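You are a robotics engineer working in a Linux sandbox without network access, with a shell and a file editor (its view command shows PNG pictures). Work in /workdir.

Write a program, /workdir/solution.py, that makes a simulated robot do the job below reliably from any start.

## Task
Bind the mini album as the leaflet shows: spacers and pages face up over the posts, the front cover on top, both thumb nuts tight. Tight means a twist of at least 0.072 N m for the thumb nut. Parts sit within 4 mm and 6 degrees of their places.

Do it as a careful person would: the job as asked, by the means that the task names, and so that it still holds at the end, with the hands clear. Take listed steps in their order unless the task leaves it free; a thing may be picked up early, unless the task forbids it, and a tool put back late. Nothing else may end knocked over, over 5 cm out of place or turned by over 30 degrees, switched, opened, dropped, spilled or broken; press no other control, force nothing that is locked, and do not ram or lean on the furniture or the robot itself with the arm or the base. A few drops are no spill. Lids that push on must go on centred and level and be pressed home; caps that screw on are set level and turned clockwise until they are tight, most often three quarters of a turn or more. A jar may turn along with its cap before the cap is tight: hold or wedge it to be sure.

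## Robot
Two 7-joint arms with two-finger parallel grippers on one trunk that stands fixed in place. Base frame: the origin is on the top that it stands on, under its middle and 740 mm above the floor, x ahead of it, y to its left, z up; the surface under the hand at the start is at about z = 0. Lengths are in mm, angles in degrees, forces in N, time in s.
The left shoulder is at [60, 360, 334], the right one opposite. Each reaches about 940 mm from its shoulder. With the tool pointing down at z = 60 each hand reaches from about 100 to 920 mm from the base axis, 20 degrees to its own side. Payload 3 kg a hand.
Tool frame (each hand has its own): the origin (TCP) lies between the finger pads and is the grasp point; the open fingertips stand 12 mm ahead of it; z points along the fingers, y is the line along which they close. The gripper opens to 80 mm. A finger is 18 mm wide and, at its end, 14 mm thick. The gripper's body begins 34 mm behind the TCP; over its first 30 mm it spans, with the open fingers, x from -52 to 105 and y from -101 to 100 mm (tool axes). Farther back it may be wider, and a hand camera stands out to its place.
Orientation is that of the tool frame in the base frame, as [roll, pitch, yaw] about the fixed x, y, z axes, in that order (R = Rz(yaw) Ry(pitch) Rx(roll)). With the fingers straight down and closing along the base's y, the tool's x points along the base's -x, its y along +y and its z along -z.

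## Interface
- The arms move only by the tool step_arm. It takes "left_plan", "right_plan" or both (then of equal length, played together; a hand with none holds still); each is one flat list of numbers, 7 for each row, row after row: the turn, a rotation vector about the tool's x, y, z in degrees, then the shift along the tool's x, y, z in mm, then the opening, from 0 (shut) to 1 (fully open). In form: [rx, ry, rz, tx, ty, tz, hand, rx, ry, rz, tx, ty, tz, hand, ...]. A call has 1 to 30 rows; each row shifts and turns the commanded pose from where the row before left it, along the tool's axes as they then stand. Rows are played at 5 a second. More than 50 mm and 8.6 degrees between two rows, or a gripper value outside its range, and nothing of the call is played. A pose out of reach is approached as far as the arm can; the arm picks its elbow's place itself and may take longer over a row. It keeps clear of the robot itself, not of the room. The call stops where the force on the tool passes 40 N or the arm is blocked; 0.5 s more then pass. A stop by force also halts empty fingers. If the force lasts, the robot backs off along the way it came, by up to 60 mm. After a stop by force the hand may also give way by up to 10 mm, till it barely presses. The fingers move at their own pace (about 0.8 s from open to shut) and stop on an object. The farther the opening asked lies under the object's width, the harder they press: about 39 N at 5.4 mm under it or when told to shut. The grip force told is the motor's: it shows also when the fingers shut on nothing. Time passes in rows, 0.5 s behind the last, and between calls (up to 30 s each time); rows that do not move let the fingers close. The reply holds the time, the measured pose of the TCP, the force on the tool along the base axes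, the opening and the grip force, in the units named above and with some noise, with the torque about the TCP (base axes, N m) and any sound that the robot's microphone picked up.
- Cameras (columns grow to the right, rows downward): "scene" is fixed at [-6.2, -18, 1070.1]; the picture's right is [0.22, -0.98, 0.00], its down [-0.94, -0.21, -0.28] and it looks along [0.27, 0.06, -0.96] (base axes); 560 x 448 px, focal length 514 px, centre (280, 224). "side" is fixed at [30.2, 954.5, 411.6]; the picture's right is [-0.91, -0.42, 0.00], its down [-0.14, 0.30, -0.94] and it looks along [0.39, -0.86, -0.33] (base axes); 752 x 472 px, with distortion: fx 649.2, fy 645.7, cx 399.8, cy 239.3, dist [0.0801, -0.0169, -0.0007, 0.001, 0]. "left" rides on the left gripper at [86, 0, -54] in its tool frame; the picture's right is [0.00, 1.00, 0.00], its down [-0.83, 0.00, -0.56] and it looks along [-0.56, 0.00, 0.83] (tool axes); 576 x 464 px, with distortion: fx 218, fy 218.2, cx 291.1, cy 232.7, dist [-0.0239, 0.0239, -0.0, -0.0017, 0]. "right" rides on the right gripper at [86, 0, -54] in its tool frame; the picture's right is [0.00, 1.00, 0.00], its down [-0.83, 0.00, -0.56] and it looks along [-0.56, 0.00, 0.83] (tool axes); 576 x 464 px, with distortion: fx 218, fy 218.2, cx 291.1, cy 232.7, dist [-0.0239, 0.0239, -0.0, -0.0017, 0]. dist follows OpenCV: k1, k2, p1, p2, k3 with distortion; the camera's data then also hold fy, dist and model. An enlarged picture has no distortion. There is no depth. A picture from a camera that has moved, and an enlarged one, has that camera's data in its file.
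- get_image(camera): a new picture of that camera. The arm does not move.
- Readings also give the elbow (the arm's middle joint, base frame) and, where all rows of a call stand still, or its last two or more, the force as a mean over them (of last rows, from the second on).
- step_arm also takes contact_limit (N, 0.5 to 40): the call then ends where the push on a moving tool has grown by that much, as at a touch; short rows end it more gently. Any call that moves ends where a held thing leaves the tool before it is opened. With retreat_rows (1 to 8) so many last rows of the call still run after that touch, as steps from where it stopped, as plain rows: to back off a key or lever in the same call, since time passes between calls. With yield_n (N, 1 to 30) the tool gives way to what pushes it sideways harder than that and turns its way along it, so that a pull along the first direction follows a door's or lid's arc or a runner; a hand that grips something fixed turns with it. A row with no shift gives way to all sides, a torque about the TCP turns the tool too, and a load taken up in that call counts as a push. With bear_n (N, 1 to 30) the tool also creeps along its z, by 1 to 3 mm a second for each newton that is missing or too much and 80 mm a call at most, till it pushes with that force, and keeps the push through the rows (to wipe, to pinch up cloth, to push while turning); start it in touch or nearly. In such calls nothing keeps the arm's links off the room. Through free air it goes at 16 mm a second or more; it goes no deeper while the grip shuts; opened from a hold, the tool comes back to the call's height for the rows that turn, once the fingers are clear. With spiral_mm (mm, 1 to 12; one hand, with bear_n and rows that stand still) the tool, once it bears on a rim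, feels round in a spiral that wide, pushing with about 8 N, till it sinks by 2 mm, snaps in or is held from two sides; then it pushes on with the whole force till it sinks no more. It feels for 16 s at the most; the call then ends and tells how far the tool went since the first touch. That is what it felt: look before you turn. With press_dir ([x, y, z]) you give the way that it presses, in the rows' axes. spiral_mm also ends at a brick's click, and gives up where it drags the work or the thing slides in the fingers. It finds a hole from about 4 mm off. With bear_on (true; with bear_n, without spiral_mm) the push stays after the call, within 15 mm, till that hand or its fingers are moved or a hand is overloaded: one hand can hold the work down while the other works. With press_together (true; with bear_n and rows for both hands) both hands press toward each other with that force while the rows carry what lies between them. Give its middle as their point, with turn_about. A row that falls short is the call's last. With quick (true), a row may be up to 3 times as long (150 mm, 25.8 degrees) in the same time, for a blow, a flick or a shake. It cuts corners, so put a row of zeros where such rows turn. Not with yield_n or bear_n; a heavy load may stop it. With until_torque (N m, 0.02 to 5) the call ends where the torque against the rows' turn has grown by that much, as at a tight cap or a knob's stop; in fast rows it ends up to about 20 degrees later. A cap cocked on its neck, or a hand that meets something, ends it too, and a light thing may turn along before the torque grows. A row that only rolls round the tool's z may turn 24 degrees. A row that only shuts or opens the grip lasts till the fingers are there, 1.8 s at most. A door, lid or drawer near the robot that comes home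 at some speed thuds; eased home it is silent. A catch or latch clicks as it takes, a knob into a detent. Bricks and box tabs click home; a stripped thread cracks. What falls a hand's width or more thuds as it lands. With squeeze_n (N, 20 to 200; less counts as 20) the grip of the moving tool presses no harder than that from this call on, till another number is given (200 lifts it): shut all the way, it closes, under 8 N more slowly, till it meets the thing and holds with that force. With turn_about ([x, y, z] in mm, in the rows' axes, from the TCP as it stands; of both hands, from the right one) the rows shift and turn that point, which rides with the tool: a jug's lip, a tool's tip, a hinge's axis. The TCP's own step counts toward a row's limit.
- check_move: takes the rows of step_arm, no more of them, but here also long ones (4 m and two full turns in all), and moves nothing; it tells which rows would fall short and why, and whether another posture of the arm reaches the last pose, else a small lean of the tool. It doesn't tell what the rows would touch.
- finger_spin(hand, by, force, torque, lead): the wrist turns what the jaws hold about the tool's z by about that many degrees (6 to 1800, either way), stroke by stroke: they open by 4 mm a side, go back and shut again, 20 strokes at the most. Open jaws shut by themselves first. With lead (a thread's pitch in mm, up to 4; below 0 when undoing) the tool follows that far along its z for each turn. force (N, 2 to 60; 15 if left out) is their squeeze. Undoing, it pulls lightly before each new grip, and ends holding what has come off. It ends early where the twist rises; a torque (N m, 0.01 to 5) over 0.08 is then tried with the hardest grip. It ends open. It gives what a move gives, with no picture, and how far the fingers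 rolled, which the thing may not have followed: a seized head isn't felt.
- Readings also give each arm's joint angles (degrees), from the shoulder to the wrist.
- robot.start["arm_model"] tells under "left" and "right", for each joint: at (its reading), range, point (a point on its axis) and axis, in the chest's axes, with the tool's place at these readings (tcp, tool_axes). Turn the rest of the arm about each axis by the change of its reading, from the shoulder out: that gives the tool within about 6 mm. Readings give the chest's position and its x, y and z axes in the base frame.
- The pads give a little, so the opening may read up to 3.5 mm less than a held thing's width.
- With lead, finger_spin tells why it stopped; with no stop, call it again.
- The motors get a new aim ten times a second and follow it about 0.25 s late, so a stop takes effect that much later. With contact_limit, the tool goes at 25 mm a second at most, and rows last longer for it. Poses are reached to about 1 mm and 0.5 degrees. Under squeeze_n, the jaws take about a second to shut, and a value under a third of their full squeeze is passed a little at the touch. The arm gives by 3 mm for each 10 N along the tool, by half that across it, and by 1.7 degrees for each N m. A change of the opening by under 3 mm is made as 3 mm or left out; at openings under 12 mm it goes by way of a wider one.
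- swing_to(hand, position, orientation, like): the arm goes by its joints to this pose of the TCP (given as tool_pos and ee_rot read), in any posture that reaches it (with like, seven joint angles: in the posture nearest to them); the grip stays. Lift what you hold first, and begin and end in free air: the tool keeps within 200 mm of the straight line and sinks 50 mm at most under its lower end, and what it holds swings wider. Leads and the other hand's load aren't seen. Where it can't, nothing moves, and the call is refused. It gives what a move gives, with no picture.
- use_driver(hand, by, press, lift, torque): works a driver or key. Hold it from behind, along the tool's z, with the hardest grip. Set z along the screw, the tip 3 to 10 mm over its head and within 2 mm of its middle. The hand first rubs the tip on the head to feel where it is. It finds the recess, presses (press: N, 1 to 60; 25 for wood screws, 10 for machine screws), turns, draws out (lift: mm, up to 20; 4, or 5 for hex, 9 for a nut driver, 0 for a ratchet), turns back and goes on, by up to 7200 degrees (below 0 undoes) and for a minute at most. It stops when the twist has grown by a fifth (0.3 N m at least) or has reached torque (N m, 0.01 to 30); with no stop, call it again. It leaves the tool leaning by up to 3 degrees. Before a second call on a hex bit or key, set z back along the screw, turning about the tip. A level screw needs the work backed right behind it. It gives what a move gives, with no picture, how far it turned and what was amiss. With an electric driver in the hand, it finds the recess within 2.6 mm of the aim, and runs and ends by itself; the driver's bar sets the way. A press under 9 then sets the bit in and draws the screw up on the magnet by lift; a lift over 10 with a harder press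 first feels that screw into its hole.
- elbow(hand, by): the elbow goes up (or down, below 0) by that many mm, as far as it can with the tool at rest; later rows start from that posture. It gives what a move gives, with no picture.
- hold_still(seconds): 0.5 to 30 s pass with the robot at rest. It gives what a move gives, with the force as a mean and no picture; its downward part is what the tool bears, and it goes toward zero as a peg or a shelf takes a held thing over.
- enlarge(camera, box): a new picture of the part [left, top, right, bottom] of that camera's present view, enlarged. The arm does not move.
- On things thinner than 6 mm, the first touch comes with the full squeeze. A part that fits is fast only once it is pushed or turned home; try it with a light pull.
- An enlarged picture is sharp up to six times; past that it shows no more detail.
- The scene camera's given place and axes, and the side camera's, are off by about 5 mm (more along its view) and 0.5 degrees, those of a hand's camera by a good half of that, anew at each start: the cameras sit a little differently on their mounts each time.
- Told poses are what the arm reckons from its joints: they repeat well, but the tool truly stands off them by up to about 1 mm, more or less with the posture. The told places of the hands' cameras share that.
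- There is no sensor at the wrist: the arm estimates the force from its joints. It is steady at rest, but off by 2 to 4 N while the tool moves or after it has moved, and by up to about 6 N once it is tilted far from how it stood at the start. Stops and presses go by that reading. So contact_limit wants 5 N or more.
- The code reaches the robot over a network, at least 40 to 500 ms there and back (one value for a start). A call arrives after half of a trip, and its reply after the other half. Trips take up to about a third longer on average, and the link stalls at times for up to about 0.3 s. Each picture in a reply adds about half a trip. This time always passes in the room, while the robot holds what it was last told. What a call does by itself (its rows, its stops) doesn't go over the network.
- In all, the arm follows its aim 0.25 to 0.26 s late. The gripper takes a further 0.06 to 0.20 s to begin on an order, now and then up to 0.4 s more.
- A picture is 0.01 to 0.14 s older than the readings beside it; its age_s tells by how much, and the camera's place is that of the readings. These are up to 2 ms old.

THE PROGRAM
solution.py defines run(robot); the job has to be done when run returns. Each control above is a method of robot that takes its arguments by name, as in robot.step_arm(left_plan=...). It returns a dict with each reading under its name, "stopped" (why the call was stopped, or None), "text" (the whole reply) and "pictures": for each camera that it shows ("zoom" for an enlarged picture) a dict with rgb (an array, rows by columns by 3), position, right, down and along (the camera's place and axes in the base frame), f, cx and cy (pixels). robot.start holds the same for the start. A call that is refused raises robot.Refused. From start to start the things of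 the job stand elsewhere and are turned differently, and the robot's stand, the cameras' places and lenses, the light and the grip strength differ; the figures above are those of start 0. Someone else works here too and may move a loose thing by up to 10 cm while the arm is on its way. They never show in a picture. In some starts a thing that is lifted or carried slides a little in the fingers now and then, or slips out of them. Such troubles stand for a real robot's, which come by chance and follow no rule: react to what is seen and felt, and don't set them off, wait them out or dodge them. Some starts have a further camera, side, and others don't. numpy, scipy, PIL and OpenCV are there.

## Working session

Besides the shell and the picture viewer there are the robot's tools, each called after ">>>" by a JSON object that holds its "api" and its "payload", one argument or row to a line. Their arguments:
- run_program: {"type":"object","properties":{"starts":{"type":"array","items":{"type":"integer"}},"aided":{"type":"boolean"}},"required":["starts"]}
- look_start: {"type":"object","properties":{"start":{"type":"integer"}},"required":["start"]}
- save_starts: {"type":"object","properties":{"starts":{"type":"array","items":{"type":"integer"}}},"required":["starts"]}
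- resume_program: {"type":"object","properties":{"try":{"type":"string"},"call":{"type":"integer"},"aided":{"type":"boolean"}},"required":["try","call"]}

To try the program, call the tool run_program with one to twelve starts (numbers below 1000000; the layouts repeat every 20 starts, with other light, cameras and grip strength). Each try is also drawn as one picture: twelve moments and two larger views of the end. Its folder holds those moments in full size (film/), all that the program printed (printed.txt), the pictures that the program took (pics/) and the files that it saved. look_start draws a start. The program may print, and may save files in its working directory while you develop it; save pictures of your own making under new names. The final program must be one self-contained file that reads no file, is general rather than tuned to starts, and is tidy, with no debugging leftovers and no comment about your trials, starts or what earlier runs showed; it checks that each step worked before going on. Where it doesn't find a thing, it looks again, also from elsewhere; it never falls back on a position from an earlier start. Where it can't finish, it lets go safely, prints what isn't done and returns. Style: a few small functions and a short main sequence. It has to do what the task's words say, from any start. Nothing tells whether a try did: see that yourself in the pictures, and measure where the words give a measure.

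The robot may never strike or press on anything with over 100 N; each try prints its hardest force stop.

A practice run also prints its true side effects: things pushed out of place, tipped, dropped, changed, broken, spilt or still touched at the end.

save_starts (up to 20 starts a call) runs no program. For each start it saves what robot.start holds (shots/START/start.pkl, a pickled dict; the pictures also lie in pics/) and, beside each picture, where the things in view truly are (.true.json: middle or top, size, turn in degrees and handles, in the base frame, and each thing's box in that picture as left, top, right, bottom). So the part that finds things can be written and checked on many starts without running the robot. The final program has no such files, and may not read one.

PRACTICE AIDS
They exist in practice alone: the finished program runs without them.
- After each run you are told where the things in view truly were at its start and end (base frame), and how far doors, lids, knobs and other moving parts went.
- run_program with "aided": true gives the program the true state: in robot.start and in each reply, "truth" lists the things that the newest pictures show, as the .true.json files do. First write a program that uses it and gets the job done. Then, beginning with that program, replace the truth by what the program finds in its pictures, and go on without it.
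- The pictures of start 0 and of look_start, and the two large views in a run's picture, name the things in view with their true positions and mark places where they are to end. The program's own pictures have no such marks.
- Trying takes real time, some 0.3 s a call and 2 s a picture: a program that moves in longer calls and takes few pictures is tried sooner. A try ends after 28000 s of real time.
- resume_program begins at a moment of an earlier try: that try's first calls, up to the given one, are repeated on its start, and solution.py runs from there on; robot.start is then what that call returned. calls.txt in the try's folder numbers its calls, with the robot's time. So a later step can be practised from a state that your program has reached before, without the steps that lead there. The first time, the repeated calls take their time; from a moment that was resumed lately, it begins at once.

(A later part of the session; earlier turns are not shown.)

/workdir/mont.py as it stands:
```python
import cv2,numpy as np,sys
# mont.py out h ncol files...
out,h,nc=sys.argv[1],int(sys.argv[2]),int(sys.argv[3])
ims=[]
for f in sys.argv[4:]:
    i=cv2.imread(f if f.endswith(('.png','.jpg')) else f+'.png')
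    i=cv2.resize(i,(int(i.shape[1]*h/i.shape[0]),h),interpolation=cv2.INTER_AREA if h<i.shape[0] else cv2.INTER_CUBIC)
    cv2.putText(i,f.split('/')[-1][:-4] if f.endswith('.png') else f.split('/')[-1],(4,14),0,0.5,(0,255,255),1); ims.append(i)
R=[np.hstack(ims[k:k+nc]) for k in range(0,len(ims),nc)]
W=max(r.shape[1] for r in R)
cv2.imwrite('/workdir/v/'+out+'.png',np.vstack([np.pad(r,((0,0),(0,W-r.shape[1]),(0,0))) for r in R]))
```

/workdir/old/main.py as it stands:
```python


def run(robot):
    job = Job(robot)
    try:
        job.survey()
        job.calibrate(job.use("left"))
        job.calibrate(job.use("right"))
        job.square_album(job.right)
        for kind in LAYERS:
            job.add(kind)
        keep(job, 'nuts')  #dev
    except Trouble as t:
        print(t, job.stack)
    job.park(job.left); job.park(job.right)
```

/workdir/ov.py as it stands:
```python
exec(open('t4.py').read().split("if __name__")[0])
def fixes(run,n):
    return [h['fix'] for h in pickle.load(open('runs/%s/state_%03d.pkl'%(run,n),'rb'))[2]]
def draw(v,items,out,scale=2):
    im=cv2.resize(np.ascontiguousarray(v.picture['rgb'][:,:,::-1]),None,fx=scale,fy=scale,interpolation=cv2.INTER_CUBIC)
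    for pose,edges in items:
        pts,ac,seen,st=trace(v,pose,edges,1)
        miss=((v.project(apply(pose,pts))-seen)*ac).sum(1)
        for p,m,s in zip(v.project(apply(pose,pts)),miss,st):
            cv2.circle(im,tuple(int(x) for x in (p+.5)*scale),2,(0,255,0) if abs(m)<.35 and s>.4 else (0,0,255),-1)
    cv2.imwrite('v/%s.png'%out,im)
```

```bash
cd /workdir && cat job.py main.py
```

```text
# ---------------------------------------------------------------- the job

LAYERS = ("spacer", "pink", "spacer", "yellow", "spacer", "green", "spacer", "blue", "spacer", "front")
POSTS = (HOLE_Y, -HOLE_Y)
RAILS, BOARD = 14.0, 6.0  # heights of what the parts lie on
SHOULDER, NUT_START = 29.3, 33.0  # where a post's thread ends on its shaft, and where a nut first rests on it
PITCH, TWIST = 0.8, 0.105  # the thread's pitch, and the torque to tighten to
CLEAR = 75.0  # a height at which a hand passes over everything
ATTEMPTS = 9
SMALL = dict(spacer=(9, HALF_WIDTH), nut=(8, 8), post=(4, 4), rail=(3, 25))
LOOKOUTS = [(x, y) for x in (250, 420) for y in range(-350, 551, 180)]
LEANS = ((0, 0), (0, 18), (0, -18), (18, 0), (-18, 0))

# Where a part is taken, in its own frame; its width there, the play of the open fingers and how deep their tips go.
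Grip = namedtuple("Grip", "hand x y heading pitch width play depth")


def half_of(kind):
    return SMALL.get(kind, (HALF_LENGTH, HALF_WIDTH))


def holes_of(kind):
    return np.array([0 if kind in SMALL else SPINE, 0, 0])


def rest_height(kind):
    return dict(back=0, nut=BOARD).get(kind, RAILS) + THICKNESS[kind]


def rails_under(kind, part):
    """Where the rails are on which a part lies at first."""
    rails = [level(0, y, 0, 90) for y in (-13, 13)] if kind == "spacer" else [level(x, 0, 0, 0) for x in (-33, 39)]
    return [level(*part[:2, 3], RAILS, yaw_of(part)) @ T for T in rails if kind != "nut"]


def doubts_for(kind):
    """A nut is too small for one picture to tell its height and tilt."""
    return dict(leans=(), rise=0.2) if kind == "nut" else {}


def by_leaflet(place, margin=0):
    return place[0, 3] > 470 - margin and -215 < place[1, 3] < 425


def grips_for(kind, part, height):
    """Ways to take a part that goes onto a stack of some height, best first."""
    def facing_base(headings):
        return sorted(headings, key=lambda h: abs(wrap(yaw_of(part) + h - 180)))

    depth = THICKNESS[kind] + np.clip(25 - height, 2.2, 5)
    if kind == "nut":
        return [Grip("right", 0, 0, h, pitch, 15, 18, 11) for pitch in (35, 0) for h in facing_base(range(90, 271, 45))]
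    if kind == "spacer":
        pitches = (35, 42, 0) if abs(part[2, 3] - rest_height(kind)) < 2.5 else (0, 20, 35)
        return [Grip("right", 0, y, h, pitch, 18, 18, depth) for h in facing_base((90, -90)) for pitch in pitches for y in (0, 12, -12)]
    hands = ("left", "right") if np.hypot(part[0, 3] - 60, part[1, 3] - 360) > 235 else ("left",)
    leaning = ((-30, 0, 35), (30, 180, 35), (-46, 0, 39), (46, 180, 39))
    side = np.sign(facing_base((90, -90))[0])
    by_disc = [Grip("left", ORNAMENT_X, side * (33 - pitch) / 6, side * 90, pitch, 2 * ORNAMENT_R, 8, 3) for pitch in (35, 42)]
    return ([Grip(hand, x, 0, 180, 0, 58, 18, depth) for hand in hands for x in (-15, -29, 10, 30)] + by_disc * (kind == "blue")
            + [Grip("left", x, 0, h, pitch, 58, 18, depth) for x, h, pitch in leaning])


class Job:
    def __init__(self, robot):
        self.link = Link(robot)
        self.left, self.right = Hand(self.link, "left"), Hand(self.link, "right")
        self.hand = self.left  # the hand at work
        self.places = {}  # where the loose parts were last seen, the next one first
        self.kind, self.rests = None, []  # the part in work, and where it could be laid down
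        self.vacant, self.rails = [], []  # where pages have lain, and all rails that have been laid bare
        self.missed = Counter()  # grips that did not take
        self.stack, self.nuts = ["back"], 0
        self.snug = set()  # posts whose nuts have come to a stop
        self.album = None  # the pose of the back cover's underside
        self.middle = None  # the free spot between the boards
        self.bench = None  # where the album is to lie for the work in hand

    @property
    def height(self):
        return sum(THICKNESS[kind] for kind in self.stack)

    def seat(self, kind, underside=None):
        """The pose of the next part on the posts, at rest or with its underside at some height."""
        y, rest = (POSTS[self.nuts], NUT_START) if kind == "nut" else (0, self.height)
        return self.album @ level(SPINE - holes_of(kind)[0], y, (underside or rest) + THICKNESS[kind], 0)

    # ------------------------------------------------------------ hands

    def use(self, name):
        self.hand, other = (self.left, self.right) if name == "left" else (self.right, self.left)
        other.park()
        return self.hand

    def let_go(self):
        """Frees the hand at work, laying down what it carries."""
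        hand = self.hand
        if hand.grips and hand.held is not None:
            self.lay_down()
        elif hand.grips:
            hand.release()
        hand.held = None
        hand.move(raised(hand.aim, max(0, 90 - hand.aim[2, 3])), 20)

    def persist(self, step, *arguments):
        """Does a step, and repeats it for as long as it goes wrong."""
        trouble = None
        for _ in range(ATTEMPTS):
            try:
                if trouble:
                    print(f"Trying again: {trouble}.")
                    note('!!!!!', trouble)  #dev
                    self.let_go()
                    if isinstance(trouble, AlbumLost):
                        self.find_album()
                return step(*arguments)
            except Trouble as caught:
                trouble = caught
        raise trouble

    # ------------------------------------------------------------ looking

    def overview(self, name, y):
        hand, middle = self.use(name), level(330, y, 0, 0)
        hand.travel(tool([420, y, 230], 180, 34), 150, width=80)
        return hand.look(middle, (190, 290)), middle

    def hover(self, place, distance):
        """Brings a hand over a place to look at it; far out it stands upright, clear of the leaflet."""
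        hand = self.use("left" if place[1, 3] > 200 else "right")
        pitch = np.clip((440 - place[0, 3]) / 2.5, 0, 34)
        hand.travel(tool(place[:3, 3], 180, pitch) @ frame([0, 0, -distance]), 100, width=80)
        return hand

    def survey(self):
        """Looks down on both boards and notes where the parts lie."""
        for hand in (self.left, self.right):
            hand.move(frame([min(0, 420 - hand.aim[0, 3]), 0, max(0, 280 - hand.aim[2, 3])]) @ hand.aim, width=80)
        found = {}
        for name, y, kinds in (("left", 310, ("pink", "green", "blue", "back")),
                               ("right", -170, ("spacer", "nut", "yellow", "front", "back"))):
            view, middle = self.overview(name, y)
            for kind in kinds:
                seen = spot(view, kind, raised(middle, rest_height(kind)), 300, cell=1.5, count=dict(spacer=5, nut=2).get(kind, 1))
                note('survey', kind, *[x for f in seen for x in f])  #dev
                found[kind] = max(found.get(kind, seen), seen, key=lambda s: s[0][0])
        self.places = {kind: sorted((T for score, T in seen if score > 0.6), key=lambda T: -T[1, 3]) for kind, seen in found.items()}
        for kind in found:
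            self.places[kind] = self.places[kind] or [self.search(kind, self.hand.aim)]
        back = self.places.pop("back")[0]
        self.album = level(*back[:2, 3], 0, yaw_of(back))
        self.bench = self.middle = level(335, (self.places["pink"][0][1, 3] + self.places["yellow"][0][1, 3]) / 2 + 10, 0, -90)

    def search(self, kind, start, span=WHOLE):
        """Finds a part that has gone astray: first round a place, then ever farther away."""
        known = self.places.get(kind, []) + [self.album @ level(SPINE, y, 0, 0) for y in POSTS if kind == "nut" and self.album is not None]
        first = np.clip(start[:2, 3], (220, -380), (420, 520))
        for x, y in [first] + sorted(LOOKOUTS, key=lambda at: np.hypot(*(at - first))):
            place = level(x, y, rest_height(kind), 0)
            for score, guess in spot(self.hover(place, 150).look(place, (160, 160)), kind, place, 140, count=6, span=span):
                note('  candidate', score, guess)  #dev
                if score > (0.7 if kind == "nut" else 0.55) and not by_leaflet(guess) and all(apart(guess, other) > 3 for other in known):
                    part = self.examine(kind, guess, span)
                    if part is not None and all(apart(part, other) > 6 for other in known):
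                        return part
        raise Trouble(f"the {kind} part is nowhere to be seen")

    def examine(self, kind, guess, span):
        """A close look at what may be a part; a nut needs a second look from the side."""
        view = self.hover(guess, 85).look(guess, half_of(kind), 45)
        if kind != "nut":
            return locate(view, kind, guess, 30, lifts=LIFTS, span=span, leans=LEANS)
        self.hand.move(level(0, 60 * self.hand.side, 0, 0) @ self.hand.aim)
        return place_nut(view, self.hand.look(guess, half_of(kind), 45), guess)

    def top_page(self):
        """The uppermost page of the album, the height of its face and the stretch of it that lies open."""
        count = max(i for i, kind in enumerate(self.stack) if kind != "spacer") + 1
        return self.stack[count - 1], sum(THICKNESS[k] for k in self.stack[:count]), -39 if count < len(self.stack) else -99

    def find_album(self):
        kind, _, open_from = self.top_page()
        page = self.search(kind, self.album, (open_from, 99))
        self.album = level(*page[:2, 3], 0, yaw_of(page))

    def see_album(self):
        """Measures the album near where it was: by its top page, then by its posts."""
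        kind, top, open_from = self.top_page()
        view = self.hand.look(raised(self.album, top), half_of(kind), 18)
        page = locate(view, kind, raised(self.album, top), 20, span=(open_from, 99 if kind == "front" else 20), leans=(), rise=1)
        if page is None or abs(page[2, 3] - top) > 4:
            raise AlbumLost("the album is not where it was")
        self.album = level(*page[:2, 3], np.clip(page[2, 3] - top, -1.5, 1.5), yaw_of(page))
        self.see_posts(view, self.album)
        return view

    def see_posts(self, view, album, rise=0.01):
        """Looks for the bare posts of an album with this pose; where they are, the album's pose follows them."""
        spine = album @ level(SPINE, 0, 0, 0)
        posts, agree = find_posts(view, spine, POSTS[self.nuts:], self.height + 3, rise) if self.nuts < 2 else (spine, 0)
        note('  posts', agree, np.linalg.inv(spine) @ posts, 'album', posts @ level(-SPINE, 0, 0, 0))  #dev
        found = agree > 0.7 + 0.08 * apart(posts, spine)
        if found:
            self.album = posts @ level(-SPINE, 0, 0, 0)
        return found

    def calibrate(self, name):
        """Finds how a hand's camera truly sits, from three views of the back cover."""
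        hand, sightings, back = self.use(name), [], raised(self.album, 3)
        for turn, pitch in ((0, 30), (60, 0), (120, 0)):
            hand.travel(tool([*back[:2, 3], 80], 180 - hand.side * turn, pitch), 80)
            view = hand.look(back, half_of("back"), 15)
            back = locate(view, "back", level(*back[:2, 3], 3, yaw_of(back)), 25, lifts=(0, -7, 7))
            if back is not None:
                sightings.append((view, back))
                hand.fix, misfit = camera_fix(sightings, 3)
            if back is None or misfit > 1.2:
                hand.fix = np.eye(4)
                raise AlbumLost("the back cover is not where it was")
            back = view.told @ hand.fix @ np.linalg.inv(view.pose) @ back
        note('fix', hand.name, hand.fix[:3, 3], misfit, back)  #dev
        self.album = level(*back[:2, 3], 0, yaw_of(back))

    def see_held(self, kind):
        """Measures where the carried part is in the fingers; returns the picture."""
        hand = self.hand
        view = hand.look(hand.pose @ hand.held, half_of(kind), 10, between_fingers=True)
        for droop in (0, 8, -8, 16, -16) if hand.grips else ():
            part = locate(view, kind, hand.pose @ nudge([0, 0, 0, 0, droop, 0]) @ hand.held, 10, 12, span=(-99, 20), **doubts_for(kind))
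            if part is not None:
                note('  in hand change', np.linalg.inv(hand.pose @ hand.held) @ part)  #dev
                hand.held = np.linalg.inv(hand.pose) @ part
                return view
        raise Trouble(f"the {kind} part is not seen in the fingers")

    def is_seated(self, kind):
        """Whether the part in work is seen to lie on its posts, which may have been dragged along a little."""
        view = self.see_album() if kind == "nut" else self.hand.look(self.seat(kind), half_of(kind), 22)
        seat = self.seat(kind)
        part = locate(view, kind, seat, 20, 12, **doubts_for(kind))
        if part is None:
            return False
        note('  seated', np.linalg.inv(seat) @ part)  #dev
        if kind == "nut":
            return apart(part, seat) < 5
        holes = apply(part, holes_of(kind))
        threaded = self.see_posts(view, level(*holes[:2], self.album[2, 3], yaw_of(part)) @ level(-SPINE, 0, 0, 0))
        return (threaded or apart(part, seat) < 6) and abs(holes[2] - seat[2, 3]) < (4 if kind in SMALL else 2.5)

    # ------------------------------------------------------------ handling

    def slide_album(self):
        """Takes the album by its posts and slides it to where it is to lie, turning it between the boards."""
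        def hold(album, heading):
            return album @ tool([SPINE, 0, max(16, self.height + 1.5) + TIP], heading)

        goal = self.bench
        if apart(self.album, goal) < 15 and abs(wrap(yaw_of(self.album) - yaw_of(goal))) < 12:
            return
        hand = self.use("right")
        heading = min((0, 180), key=lambda h: max(abs(hand.wrist_at(hold(T, h)) + 45) for T in (self.album, goal)))
        hand.travel(raised(hold(self.album, heading), 50), 80, width=70)
        self.see_album()
        hand.lower(hold(self.album, heading))
        hand.grip(0)
        if not 41 < hand["width"] < 57:
            raise AlbumLost("the posts are not between the fingers")
        for yaw in (yaw_of(self.album), yaw_of(goal)):
            hand.move(hold(level(*self.middle[:3, 3], yaw), heading), 15)
        hand.move(hold(goal, heading), 15)
        self.album = goal
        hand.release()
        hand.move(raised(hand.aim, 45), 20)

    def grasp(self, part, grip):
        """The tool's pose for a grip, its fingertips above whatever lies under the part, and whether anything does."""
        over = part @ level(grip.x, grip.y, 0, grip.heading)
        swept = apply(over, [(x, side * y, 0) for x in (-8, -3, 3, 8) for side in (-1, 1)
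                             for y in grip.width / 2 + np.linspace(0, grip.play / 2 + 14, 6)])
        things = [(k, T) for k, poses in self.places.items() for T in poses] + [("rail", T) for T in self.rails]
        things += [("back", raised(self.album, self.height))]
        things += [("nut" if y in POSTS[:self.nuts] else "post", self.album @ level(SPINE, y, POST_TOP + 4, 0)) for y in POSTS]
        tops = [T[2, 3] for k, T in things if (abs(apply(np.linalg.inv(T), swept)[:, :2]) < half_of(k)).all(1).any()]
        room = max(2.5, over[2, 3] - max(tops, default=-9))
        pitch = np.radians(grip.pitch)
        return over @ tool([0, 0, TIP * np.cos(pitch) + 9 * np.sin(pitch) - min(grip.depth, room)], 0, grip.pitch), room < grip.depth

    def choose(self, kind, part):
        def drawbacks(grip):
            pose, hindered = self.grasp(part, grip)
            return self.missed[grip], getattr(self, grip.hand).cramped(pose), hindered

        grips = [g for g in grips_for(kind, part, self.height) if not (g.pitch and by_leaflet(part, 50))]
        for grip in sorted(grips, key=drawbacks):
            if self.use(grip.hand).reaches(self.grasp(part, grip)[0], CLEAR):
                return grip
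        raise Trouble(f"no hand reaches the {kind} part")

    def pick(self, kind):
        """Lifts the next part of a kind; from then on it no longer has a known place. Returns the grip."""
        part = self.places[kind].pop(0)
        grip = self.choose(kind, part)
        note('  grip', grip)  #dev
        hand = self.hand
        hand.travel(raised(self.grasp(part, grip)[0], 45), CLEAR, width=grip.width + grip.play)
        part = locate(hand.look(part, half_of(kind), 18), kind, part, 20, **doubts_for(kind))
        if part is None:
            raise Trouble(f"the {kind} part is not where it was")
        goal = self.grasp(part, grip)[0]
        if grip.play < 10:
            hand.approach(raised(goal, 8))
        hand.lower(goal)
        if abs(part[2, 3] - rest_height(kind)) < 2.5 and not self.missed:
            self.rails += rails_under(kind, part)
        hand.grip(0)
        if abs(hand["width"] - grip.width + 1) > 2.5:
            self.missed[grip] += 1
            raise Trouble(f"the fingers missed the {kind} part")
        held = np.linalg.inv(hand.pose) @ part
        hand.held = frame([0, -apply(held, [grip.x, grip.y, 0])[1], 0]) @ held
        hand.move(raised(hand.aim, 40), 15)
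        return grip

    def lay_down(self):
        hand = self.hand
        rest = next((T for T in self.rests if hand.reaches(T @ np.linalg.inv(hand.held), CLEAR)), self.rests[0])
        goal = rest @ np.linalg.inv(hand.held)
        hand.travel(raised(goal, 25), CLEAR)
        hand.lower(goal)
        hand.release()
        self.places[self.kind].insert(0, rest)
        hand.move(raised(hand.aim, 45), 20)

    def tip_over(self, nut):
        """Takes a fallen nut across its axis and lets it topple onto the cover, a quarter turn on from how it lay."""
        hand, lines = self.use("right"), heading_of(nut)
        grips = [tool([*nut[:2, 3], TIP - 2], h) for h in sorted((lines, lines + 180), key=lambda h: abs(wrap(h - 135)))]
        grip = next((T for T in grips if hand.reaches(T, CLEAR)), grips[0])
        hand.travel(raised(grip, max(0, nut[2, 3]) + 25), CLEAR, width=33)
        hand.touch(grip)
        hand.move(raised(hand.aim, 2))
        hand.grip(0)
        if not 10 < hand["width"] < 18:
            raise Trouble("the fingers missed the fallen nut")
        down = tool(apply(self.album, [32, -8, self.height + 10]), 135, 60)
        hand.travel(raised(down, 25), CLEAR + 15)
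        hand.touch(down)
        hand.release()
        hand.move(raised(hand.aim, 45), 10)

    def recover(self, kind, lost_at):
        """Finds a lost part; a nut is turned over till it stands the right way up."""
        for _ in range(ATTEMPTS):
            part = self.search(kind, lost_at)
            note('  found', part)  #dev
            if kind != "nut" or tilt_of(part) < 45:
                return part
            self.tip_over(part)
            lost_at = self.hand.aim
        raise Trouble("the nut does not stay upright")

    def gauge_nut(self):
        """Stands the carried nut on the cover for a moment, which tells how deep it sits in the fingers."""
        hand, stand = self.hand, self.album @ level(SPINE + 25, POSTS[self.nuts] / 2, self.height + NUT_HEIGHT, 0)
        goal = frame(stand[:3, 3] - (hand.aim @ hand.held)[:3, 3]) @ hand.aim
        hand.move(raised(goal, 12), 20)
        if hand.touch(raised(goal, -8)):
            raise Trouble("the nut is not felt in the fingers")
        nut = hand.pose @ hand.held
        note('  gauge', stand[2, 3] - nut[2, 3])  #dev
        hand.held = np.linalg.inv(hand.pose) @ raised(nut, stand[2, 3] - nut[2, 3])
        hand.move(raised(hand.aim, 18), 20)

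    def line_up(self, kind):
        """Brings the carried part just over the tips of its posts."""
        hand = self.hand

        def over(underside):
            return self.seat(kind, underside) @ np.linalg.inv(hand.held)

        if kind in SMALL:
            turn = wrap(180 - heading_of(over(None)))
            hand.held = hand.held @ level(0, 0, 0, -turn if kind == "nut" else 180 * round(turn / 180))
        above = over(max(POST_TOP + 20, self.height + (30 if kind == "nut" else 55)))
        hand.travel(frame(-(55 if kind in SMALL else 69) * level(0, 0, 0, heading_of(above))[:3, 0]) @ above, 65)
        self.see_album()
        if kind == "nut":
            self.gauge_nut()
        hand.move(over(POST_TOP + 15), 20)
        view = self.see_held(kind)
        if kind not in SMALL:
            self.see_posts(view, self.album, 2)
        hand.approach(over(POST_TOP + 1.5), apply(hand.held, holes_of(kind)))

    def underside(self, kind, pose):
        """The height over the table of the carried part's underside at its holes, for a pose of the tool."""
        return apply(pose @ self.hand.held, holes_of(kind))[2] - THICKNESS[kind] - self.album[2, 3]

    def thread(self, kind):
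        """Lowers the carried layer over the posts as far as the fingers allow."""
        hand = self.hand
        tips = -apply(np.linalg.inv(hand.held), [[-9, 0, TIP], [9, 0, TIP]])[:, 2].min() - THICKNESS[kind]
        end = self.height + max(0.5, tips + (1.2 if kind == "spacer" else -1.8))
        free = hand.touch(raised(hand.aim, end - self.underside(kind, hand.pose)))
        lowest = self.underside(kind, hand.pose)
        for _ in range(3):
            note('  underside', lowest, end, free)  #dev
            if lowest < SHOULDER - (1.3 if free else 3.5):
                break
            lowest, free = self.underside(kind, hand.feel_in()), True
        if lowest > POST_TOP - 3:
            raise Trouble(f"the {kind} part does not go onto the posts")
        if self.underside(kind, hand.pose) < end - 0.5:
            hand.move(raised(hand.aim, end - self.underside(kind, hand.pose)))

    def set_nut(self):
        """Lowers the carried nut till it rests on its post's thread."""
        hand = self.hand
        hand.touch(raised(hand.aim, self.height - 4 - self.underside("nut", hand.pose)))
        lowest = self.underside("nut", hand.pose)
        for _ in range(2):
            note('  underside', lowest, 'nut')  #dev
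            if lowest > (NUT_START + POST_TOP) / 2:
                lowest = self.underside("nut", hand.feel_in())
        if not NUT_START - 2.5 < lowest < POST_TOP - 1.2:
            raise Trouble("the nut does not go onto its post")

    def bring(self, kind, count):
        """One attempt to get a part onto the posts; `count` parts of its kind lay loose before the first."""
        if len(self.places[kind]) < max(count, 1):
            lost_at = self.hand.aim
            self.hover(self.seat(kind), 80)
            if self.is_seated(kind):
                return
            self.places[kind].insert(0, self.recover(kind, lost_at))
            self.rests = self.rests or self.places[kind][:1]
        self.slide_album()
        if self.pick(kind).pitch and kind not in SMALL:
            self.see_held(kind)
            self.lay_down()
            self.pick(kind)
        self.line_up(kind)
        if kind == "nut":
            self.set_nut()
        else:
            self.thread(kind)
        self.hand.release()
        self.hand.move(raised(self.hand.aim, 55), 20)
        if not self.is_seated(kind):
            raise Trouble(f"the {kind} part is not seated")

    def add(self, kind):
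        keep(self, kind)  #dev
        self.kind, home = kind, self.places[kind][:1]
        self.rests, self.missed = home if kind in SMALL else self.vacant + home, Counter()
        self.persist(self.bring, kind, len(self.places[kind]))
        if kind == "nut":
            self.nuts += 1
        else:
            self.stack.append(kind)
            self.vacant = self.vacant if kind == "spacer" else self.vacant + home

    def find_wedge(self):
        """Chooses a place for the album along the right board's side, where it cannot turn clockwise."""
        side = find_board(self.overview("right", -100)[0], level(335, -50, BOARD, 0))
        if side is None:
            raise Trouble("the side of the board is not seen")
        self.bench = side @ level(0, HALF_WIDTH + 5, -BOARD, 0)

    def gap_under_nut(self, view, post):
        """How high a nut stands over the cover, from where the line of sight to it passes its post."""
        seat = self.album @ level(SPINE, post, self.height + NUT_HEIGHT, 0)
        nut = locate(view, "nut", raised(seat, 2), 10, **doubts_for("nut"))
        if nut is None:
            raise AlbumLost("the nut is not seen on its post")
        return crossing(*apply(seat, [[0, 0, 0], [0, 0, 1]]), view.eye, nut[:3, 3])[2] - seat[2, 3]

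    def tighten(self, post):
        """Screws a nut down till it is seen to sit on the cover and a further try hardly turns it."""
        def hold():
            return self.album @ tool([SPINE, post, self.height + TIP + 5.5], 195 if post in self.snug else 330)

        for _ in range(8):
            self.slide_album()
            hand = self.use("right")
            hand.travel(raised(hold(), 40), 85, width=30)
            gap = self.gap_under_nut(self.see_album(), post)
            note('  gap', gap)  #dev
            hand.lower(hold())
            rolled, tight = hand.spin(TWIST, PITCH)
            hand.move(raised(hand.aim, 40), 20)
            if tight and post in self.snug and rolled < 60 and gap < 2:
                return
            self.snug = self.snug | {post} if tight else self.snug - {post}
        raise Trouble("the nut does not get tight")


def run(robot):
    job = Job(robot)
    try:
        job.persist(job.survey)
        for name in ("left", "right"):
            job.persist(job.calibrate, name)
        for kind in LAYERS:
            job.add(kind)
        job.persist(job.find_wedge)
        for post in POSTS:
            job.add("nut")
            keep(job, 'tighten')  #dev
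            job.persist(job.tighten, post)
        job.persist(job.tighten, POSTS[0])
        print("The album is bound.")
    except Trouble as trouble:
        missing = LAYERS[len(job.stack) - 1:] + ("nut",) * (len(POSTS) - job.nuts)
        print(f"Not done: {trouble}. Not on the posts: {', '.join(missing) or 'nothing'}. The nuts are not both tight.")
    for step in (job.let_go, job.hand.park):
        try:
            step()
        except Trouble as trouble:
            print(f"While clearing the hands: {trouble}.")
```

```bash
cd /workdir && cat b10.py tl.py mkres.py build.sh; ls runs/034_start3 | head -80; grep -n "" runs/034_start3/log.txt | sed -n 1,90p | cut -c1-220
```

```text
def go(job):
    job.kind='nut'; job.rests=job.places['nut'][:1]; job.missed=Counter()
    job.right.aim=job.right.pose; job.right.opening=0; job.hand=job.right
    job.album=job.bench
    job.places['nut'].pop(0)
    job.let_go()
    job.persist(job.bring,'nut',2); job.nuts+=1
    job.persist(job.tighten, POSTS[0])
exec(open('ov.py').read())
import glob
def note(*a): print(*[ (np.round(x[:3,3],1).tolist(),round(float(yaw_of(x)),1)) if isinstance(x,np.ndarray) else round(x,2) if isinstance(x,float) else x for x in a])
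def S(run): return pickle.load(open(sorted(glob.glob('runs/%s/state_*.pkl'%run))[-1],'rb'))[2]
def L(run,n,w,h=1):
    s=S(run)[h]; v=load(run,n,s['fix']); T=v.told@np.linalg.inv(s['mount'])
    for b in gripper_blocks(w/2) if w else (): v.hide(apply(T,b))
    return v
#!/usr/bin/env python3
# mkres.py run call body.py : builds solution.py whose run() restores the Job and calls go(job) of body.py
import sys,os
blob=open('runs/%s/state_%03d.pkl'%(sys.argv[1],int(sys.argv[2])),'rb').read().hex()
open('_res.py','w').write('\n\n'+open(sys.argv[3]).read()+'\n\nBLOB=%r\ndef run(robot):\n    go(restore(robot, BLOB))\n'%blob)
os.system('./build.sh _res.py')
#!/bin/bash
# build.sh [main file]  -> dev solution ;  build.sh final -> stripped
cd /workdir
if [ "$1" = final ]; then cat head.py vis.py ctl.py job.py main.py | grep -v '#dev$' > solution.py
else cat head.py vis.py dev.py ctl.py job.py ${1:-main.py} > solution.py; fi
python3 -c "import ast;ast.parse(open('solution.py').read())"
c313.jpg
c313.pkl
c317.jpg
c317.pkl
c320.jpg
c320.pkl
c322.jpg
c322.pkl
c339.jpg
c339.pkl
c342.jpg
c342.pkl
c344.jpg
c344.pkl
c347.jpg
c347.pkl
c349.jpg
c349.pkl
c351.jpg
c351.pkl
c354.jpg
c354.pkl
c356.jpg
c356.pkl
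c359.jpg
c359.pkl
c362.jpg
c362.pkl
c364.jpg
c364.pkl
c367.jpg
c367.pkl
c371.jpg
c371.pkl
c373.jpg
c373.pkl
c375.jpg
c375.pkl
c379.jpg
c379.pkl
c381.jpg
c381.pkl
c383.jpg
c383.pkl
c385.jpg
c385.pkl
c389.jpg
c389.pkl
c391.jpg
c391.pkl
c393.jpg
c393.pkl
c395.jpg
c395.pkl
c400.jpg
c400.pkl
c404.jpg
c404.pkl
c406.jpg
c406.pkl
c408.jpg
c408.pkl
c410.jpg
c410.pkl
c412.jpg
c412.pkl
c416.jpg
c416.pkl
c418.jpg
c418.pkl
c420.jpg
c420.pkl
c422.jpg
c422.pkl
c425.jpg
c425.pkl
c427.jpg
c427.pkl
c430.jpg
c430.pkl
1:#305 step_arm R  [358.6, -203.7, 89.9] [-1.2, -1.7, -1.4] 0.00 14.80 -0.36 [-14, 14, 35, 145, 5, 56, 18]
2:#306 step_arm L  [419.2, 499.6, 399.4] [-0.4, 1.5, -0.4] 70.10 0.10 -0.06 [-31, -32, 8, 139, 4, 72, -5]
3:#307 step_arm L  [529.1, 500.8, 348.9] [0.7, 0.2, 1.0] 70.10 0.00 -0.12 [-30, -11, 13, 128, 2, 63, 2]
4:#308 swing_to L  [529.0, 500.8, 348.8] [-0.1, 1.0, 0.6] 70.10 0.00 -0.06 [-26, -11, 9, 128, 2, 63, 2]
5:#309 step_arm R  [358.3, -203.5, 99.0] [-0.6, -1.2, -1.9] 0.00 14.50 -0.34 [-14, 12, 35, 145, 6, 58, 17]
6:#310 step_arm R  [347.3, -139.7, 104.4] [-0.1, -1.8, -1.1] 0.00 14.80 -0.34 [-9, 14, 38, 143, 10, 57, 23]
7:#311 elbow R {'by': 200} [347.3, -139.7, 104.3] [-0.2, -1.8, -1.1] 0.00 15.30 -0.38 [-9, 14, 38, 143, 10, 57, 23] right hand out of reach, approached as far as the arm can: row 1
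8:#312 step_arm R  [330.4, -44.7, 110.6] [-0.3, -2.5, 0.0] 80.00 0.20 -0.37 [-1, 20, 41, 136, 11, 56, 34]
9:#313 enlarge R 
10:   locate front None colour 0.94 agree 0.95 [334.2 -62.7 29.5 y3.6 t0.0]
11:  posts 1.00 [0.3 0.5 -0.0 y-0.1 t0.0] album [334.5 -62.2 0.5 y3.5 t0.0]
12:   locate nut 0 colour -0.65 agree 0.00 None
13:#314 step_arm R  [374.2, -107.8, 124.4] [-0.6, -1.2, -0.5] 80.00 0.00 -0.31 [-6, 16, 38, 136, 9, 61, 27]
14:#315 elbow R {'by': 200} [374.1, -107.7, 124.3] [-0.6, -1.0, -0.5] 80.00 0.00 -0.34 [-6, 16, 38, 136, 9, 61, 27] right hand out of reach, approached as far as the arm can: row 1
15:#316 step_arm R  [438.7, -203.1, 144.7] [-1.4, -0.9, 0.0] 80.00 0.00 -0.06 [-13, 14, 31, 132, 3, 67, 18]
16:#317 enlarge R 
17:  candidate 0.81 [383.6 -275.3 18.0 y0.0 t0.0]
18:#318 step_arm R  [415.8, -275.0, 100.2] [0.1, -0.4, 0.6] 80.00 0.00 -0.12 [-16, 8, 28, 147, 1, 47, 11]
19:#319 step_arm R  [415.5, -275.0, 96.8] [0.0, -1.3, 0.9] 80.00 0.00 -0.07 [-16, 9, 27, 147, 0, 47, 11]
20:#320 enlarge R 
21:#321 step_arm R  [415.9, -334.7, 97.0] [0.0, 0.5, 0.5] 80.00 0.20 -0.15 [-20, 8, 23, 149, -2, 47, 5]
22:#322 enlarge R 
23:   locate nut 24 colour -0.88 agree 0.00 None
24:   blob 0.92 [382.6 -277.3 18.0 y0.0 t0.0] 0.55 177.73
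25:   locate nut 24 colour -0.90 agree 0.00 None
26:   blob 0.94 [382.6 -278.3 18.0 y0.0 t0.0] 0.57 177.92
27:  found [383.1 -277.3 15.3 y177.7 t90.0]
28:#323 check_move R  every row is in reach
29:#324 step_arm R  [383.0, -277.2, 75.0] [0.4, -0.4, 0.7] 32.80 0.00 -0.23 [-14, 3, 26, 167, -8, 10, 22]
30:#325 step_arm R  [383.3, -276.6, 50.5] [-0.4, 0.4, 1.7] 32.80 0.10 0.16 [-10, 10, 17, 165, -28, 6, 37]
31:#326 step_arm R {'contact_limit': 7} [382.8, -277.0, 18.3] [-1.0, 0.8, 2.0] 32.80 0.20 -0.04 [4, 18, 0, 162, -39, 0, 46] stopped in row 20 (right hand): the force on the tool changed by as much as was asked; the comma
32:#327 step_arm R  [382.8, -277.0, 20.2] [-0.8, 1.1, -0.1] 32.80 0.00 -0.18 [4, 18, 1, 162, -39, 1, 46]
33:#328 step_arm R {'squeeze_n': 25} [382.8, -277.0, 20.2] [-0.8, 1.4, 0.5] 14.20 20.60 -0.11 [4, 18, 1, 162, -39, 1, 46]
34:#329 step_arm R  [383.1, -277.0, 89.6] [-0.1, -0.4, -0.9] 14.20 21.00 -0.38 [-21, -1, 36, 168, 3, 13, 15]
35:#330 step_arm R  [376.8, -196.6, 90.2] [-1.5, -1.7, 0.9] 14.20 21.40 -0.25 [-18, 8, 39, 152, 15, 40, 27]
36:#331 elbow R {'by': 200} [376.9, -196.6, 90.1] [-1.5, -1.3, 0.6] 14.20 21.30 -0.24 [-18, 9, 39, 152, 15, 40, 28] right hand out of reach, approached as far as the arm can: row 1
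37:#332 step_arm R  [367.0, -68.1, 89.7] [-1.4, -3.0, -1.1] 14.20 21.40 -0.45 [-22, 32, 45, 137, 41, 54, 34]
38:#333 step_arm R  [366.4, -68.1, 63.7] [-0.7, -2.1, 2.2] 14.20 21.00 -0.45 [-20, 37, 43, 136, 39, 51, 32]
39:#334 step_arm R {'contact_limit': 7} [367.0, -68.5, 42.1] [-0.8, -1.5, 3.0] 14.20 21.10 -0.22 [-18, 40, 41, 135, 38, 49, 32] stopped in row 14 (right hand): the force on the tool changed by as much as was asked; the c
40:#335 step_arm R {'squeeze_n': 25} [367.0, -68.5, 42.1] [-1.4, -1.0, 2.2] 27.20 0.00 -0.31 [-18, 40, 41, 135, 38, 49, 32]
41:#336 step_arm R  [366.5, -68.2, 86.9] [-0.2, -1.9, 0.2] 27.20 0.00 -0.43 [-21, 33, 44, 137, 41, 53, 33]
42:#337 step_arm R  [366.6, -68.6, 100.1] [-1.3, -1.8, -0.8] 27.20 0.10 -0.51 [-22, 30, 46, 138, 42, 55, 34]
43:#338 step_arm R  [440.3, -68.5, 149.3] [-0.4, -1.2, 0.0] 80.00 0.10 -0.19 [-7, 23, 40, 123, 2, 64, 33]
44:#339 enlarge R 
45:  candidate 0.79 [365.0 -66.5 18.0 y0.0 t0.0]
46:#340 step_arm R  [406.9, -66.1, 100.0] [-1.0, -0.9, 0.2] 80.00 0.00 -0.18 [-5, 26, 39, 128, 1, 56, 35]
47:#341 step_arm R  [407.3, -66.0, 91.5] [-0.7, -1.5, 0.4] 80.00 0.10 -0.12 [-6, 28, 40, 128, -1, 56, 36]
48:#342 enlarge R 
49:#343 step_arm R  [407.3, -126.3, 91.2] [-0.6, 0.5, -0.5] 80.00 0.00 -0.04 [-11, 23, 39, 134, 0, 55, 29]
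50:#344 enlarge R 
51:   locate nut 24 colour 0.83 agree 0.58 [373.2 -68.0 8.6 y-0.0 t0.0] grain 0.27
52:   blob 0.82 [371.0 -67.5 18.0 y0.0 t0.0] 0.32 7.92
53:   locate nut 24 colour 0.69 agree 0.43 [374.8 -48.6 -1.7 y-0.0 t0.0] grain 0.31
54:   blob 0.73 [372.2 -49.0 8.6 y-0.0 t0.0] 0.34 83.99
55:  candidate 0.72 [399.0 -49.5 18.0 y0.0 t0.0]
56:#345 step_arm R  [407.2, -126.3, 100.0] [0.4, -0.1, -1.0] 80.00 0.10 -0.21 [-11, 21, 40, 134, 1, 56, 29]
57:#346 step_arm R  [422.8, -49.3, 99.7] [-0.6, -2.3, 0.3] 80.00 0.10 -0.10 [-1, 22, 38, 132, -6, 43, 41]
58:#347 enlarge R 
59:#348 step_arm R  [422.8, -109.1, 100.3] [0.1, 0.4, -0.2] 80.00 0.10 -0.14 [-7, 17, 38, 139, -3, 42, 33]
60:#349 enlarge R 
61:   locate nut 24 colour 0.74 agree 0.44 [371.0 -66.4 22.3 y-0.0 t0.0] grain 0.25
62:   blob 0.67 [374.0 -65.5 18.0 y0.0 t0.0] 0.34 129.08
63:  candidate 0.65 [358.0 -151.5 18.0 y0.0 t0.0]
64:  candidate 0.60 [297.0 -21.5 18.0 y0.0 t0.0]
65:  candidate 0.60 [384.0 -14.5 18.0 y0.0 t0.0]
66:  candidate 0.60 [301.0 -65.5 18.0 y0.0 t0.0]
67:#350 step_arm R  [440.5, 10.4, 166.5] [-1.2, -1.0, 0.3] 80.00 0.00 -0.23 [2, 18, 41, 126, -8, 46, 49]
68:#351 enlarge R 
69:  candidate 0.82 [369.0 -76.0 18.0 y0.0 t0.0]
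70:#352 step_arm R  [409.4, -76.0, 100.1] [0.4, -0.2, 0.6] 80.00 0.10 -0.11 [-6, 25, 40, 130, 0, 55, 34]
71:#353 step_arm R  [409.5, -75.9, 92.5] [0.7, -0.7, 2.0] 80.00 0.10 -0.11 [-6, 26, 39, 130, -1, 54, 34]
72:#354 enlarge R 
73:#355 step_arm R  [409.0, -135.5, 92.8] [0.2, 0.0, -0.7] 80.00 0.10 -0.20 [-11, 21, 38, 136, 0, 53, 28]
74:#356 enlarge R 
75:   locate nut 0 colour 0.77 agree 0.93 [368.3 -64.9 36.8 y-0.0 t0.0] grain 0.29
76:   blob 0.77 [368.0 -66.0 18.0 y0.0 t0.0] 0.21 29.73
77:   locate nut 24 colour 0.74 agree 0.30 [366.0 -56.0 23.1 y-0.0 t0.0] grain 0.33
78:   blob 0.77 [368.3 -62.9 36.8 y-0.0 t0.0] 0.40 89.18
79:  candidate 0.68 [400.0 -47.0 18.0 y0.0 t0.0]
80:  candidate 0.59 [327.0 -70.0 18.0 y0.0 t0.0]
81:  candidate 0.58 [297.0 5.0 18.0 y0.0 t0.0]
82:  candidate 0.58 [368.0 -53.0 18.0 y0.0 t0.0]
83:  candidate 0.57 [303.0 -66.0 18.0 y0.0 t0.0]
84:#357 step_arm R  [409.0, -136.2, 99.7] [0.3, -0.2, -0.7] 80.00 0.00 -0.16 [-12, 20, 39, 136, 1, 54, 27]
85:#358 step_arm R  [440.8, -169.8, 165.9] [-0.5, 0.4, -0.2] 80.00 0.10 -0.31 [-15, -1, 40, 146, 6, 42, 20]
86:#359 enlarge R 
87:  candidate 0.80 [368.0 -53.0 18.0 y0.0 t0.0]
88:#360 step_arm R  [408.8, -52.9, 99.9] [-0.5, -2.3, 0.2] 80.00 0.10 -0.19 [-6, 28, 42, 127, -2, 56, 38]
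89:#361 step_arm R  [408.7, -52.1, 92.3] [-0.3, -1.6, 1.1] 80.00 0.10 -0.28 [-5, 29, 41, 127, -3, 55, 38]
90:#362 enlarge R 
```

```bash
cd /workdir && python3 mont.py m 500 2 runs/034_start3/c342.jpg runs/034_start3/c344.jpg
```

```text
(no output)
```

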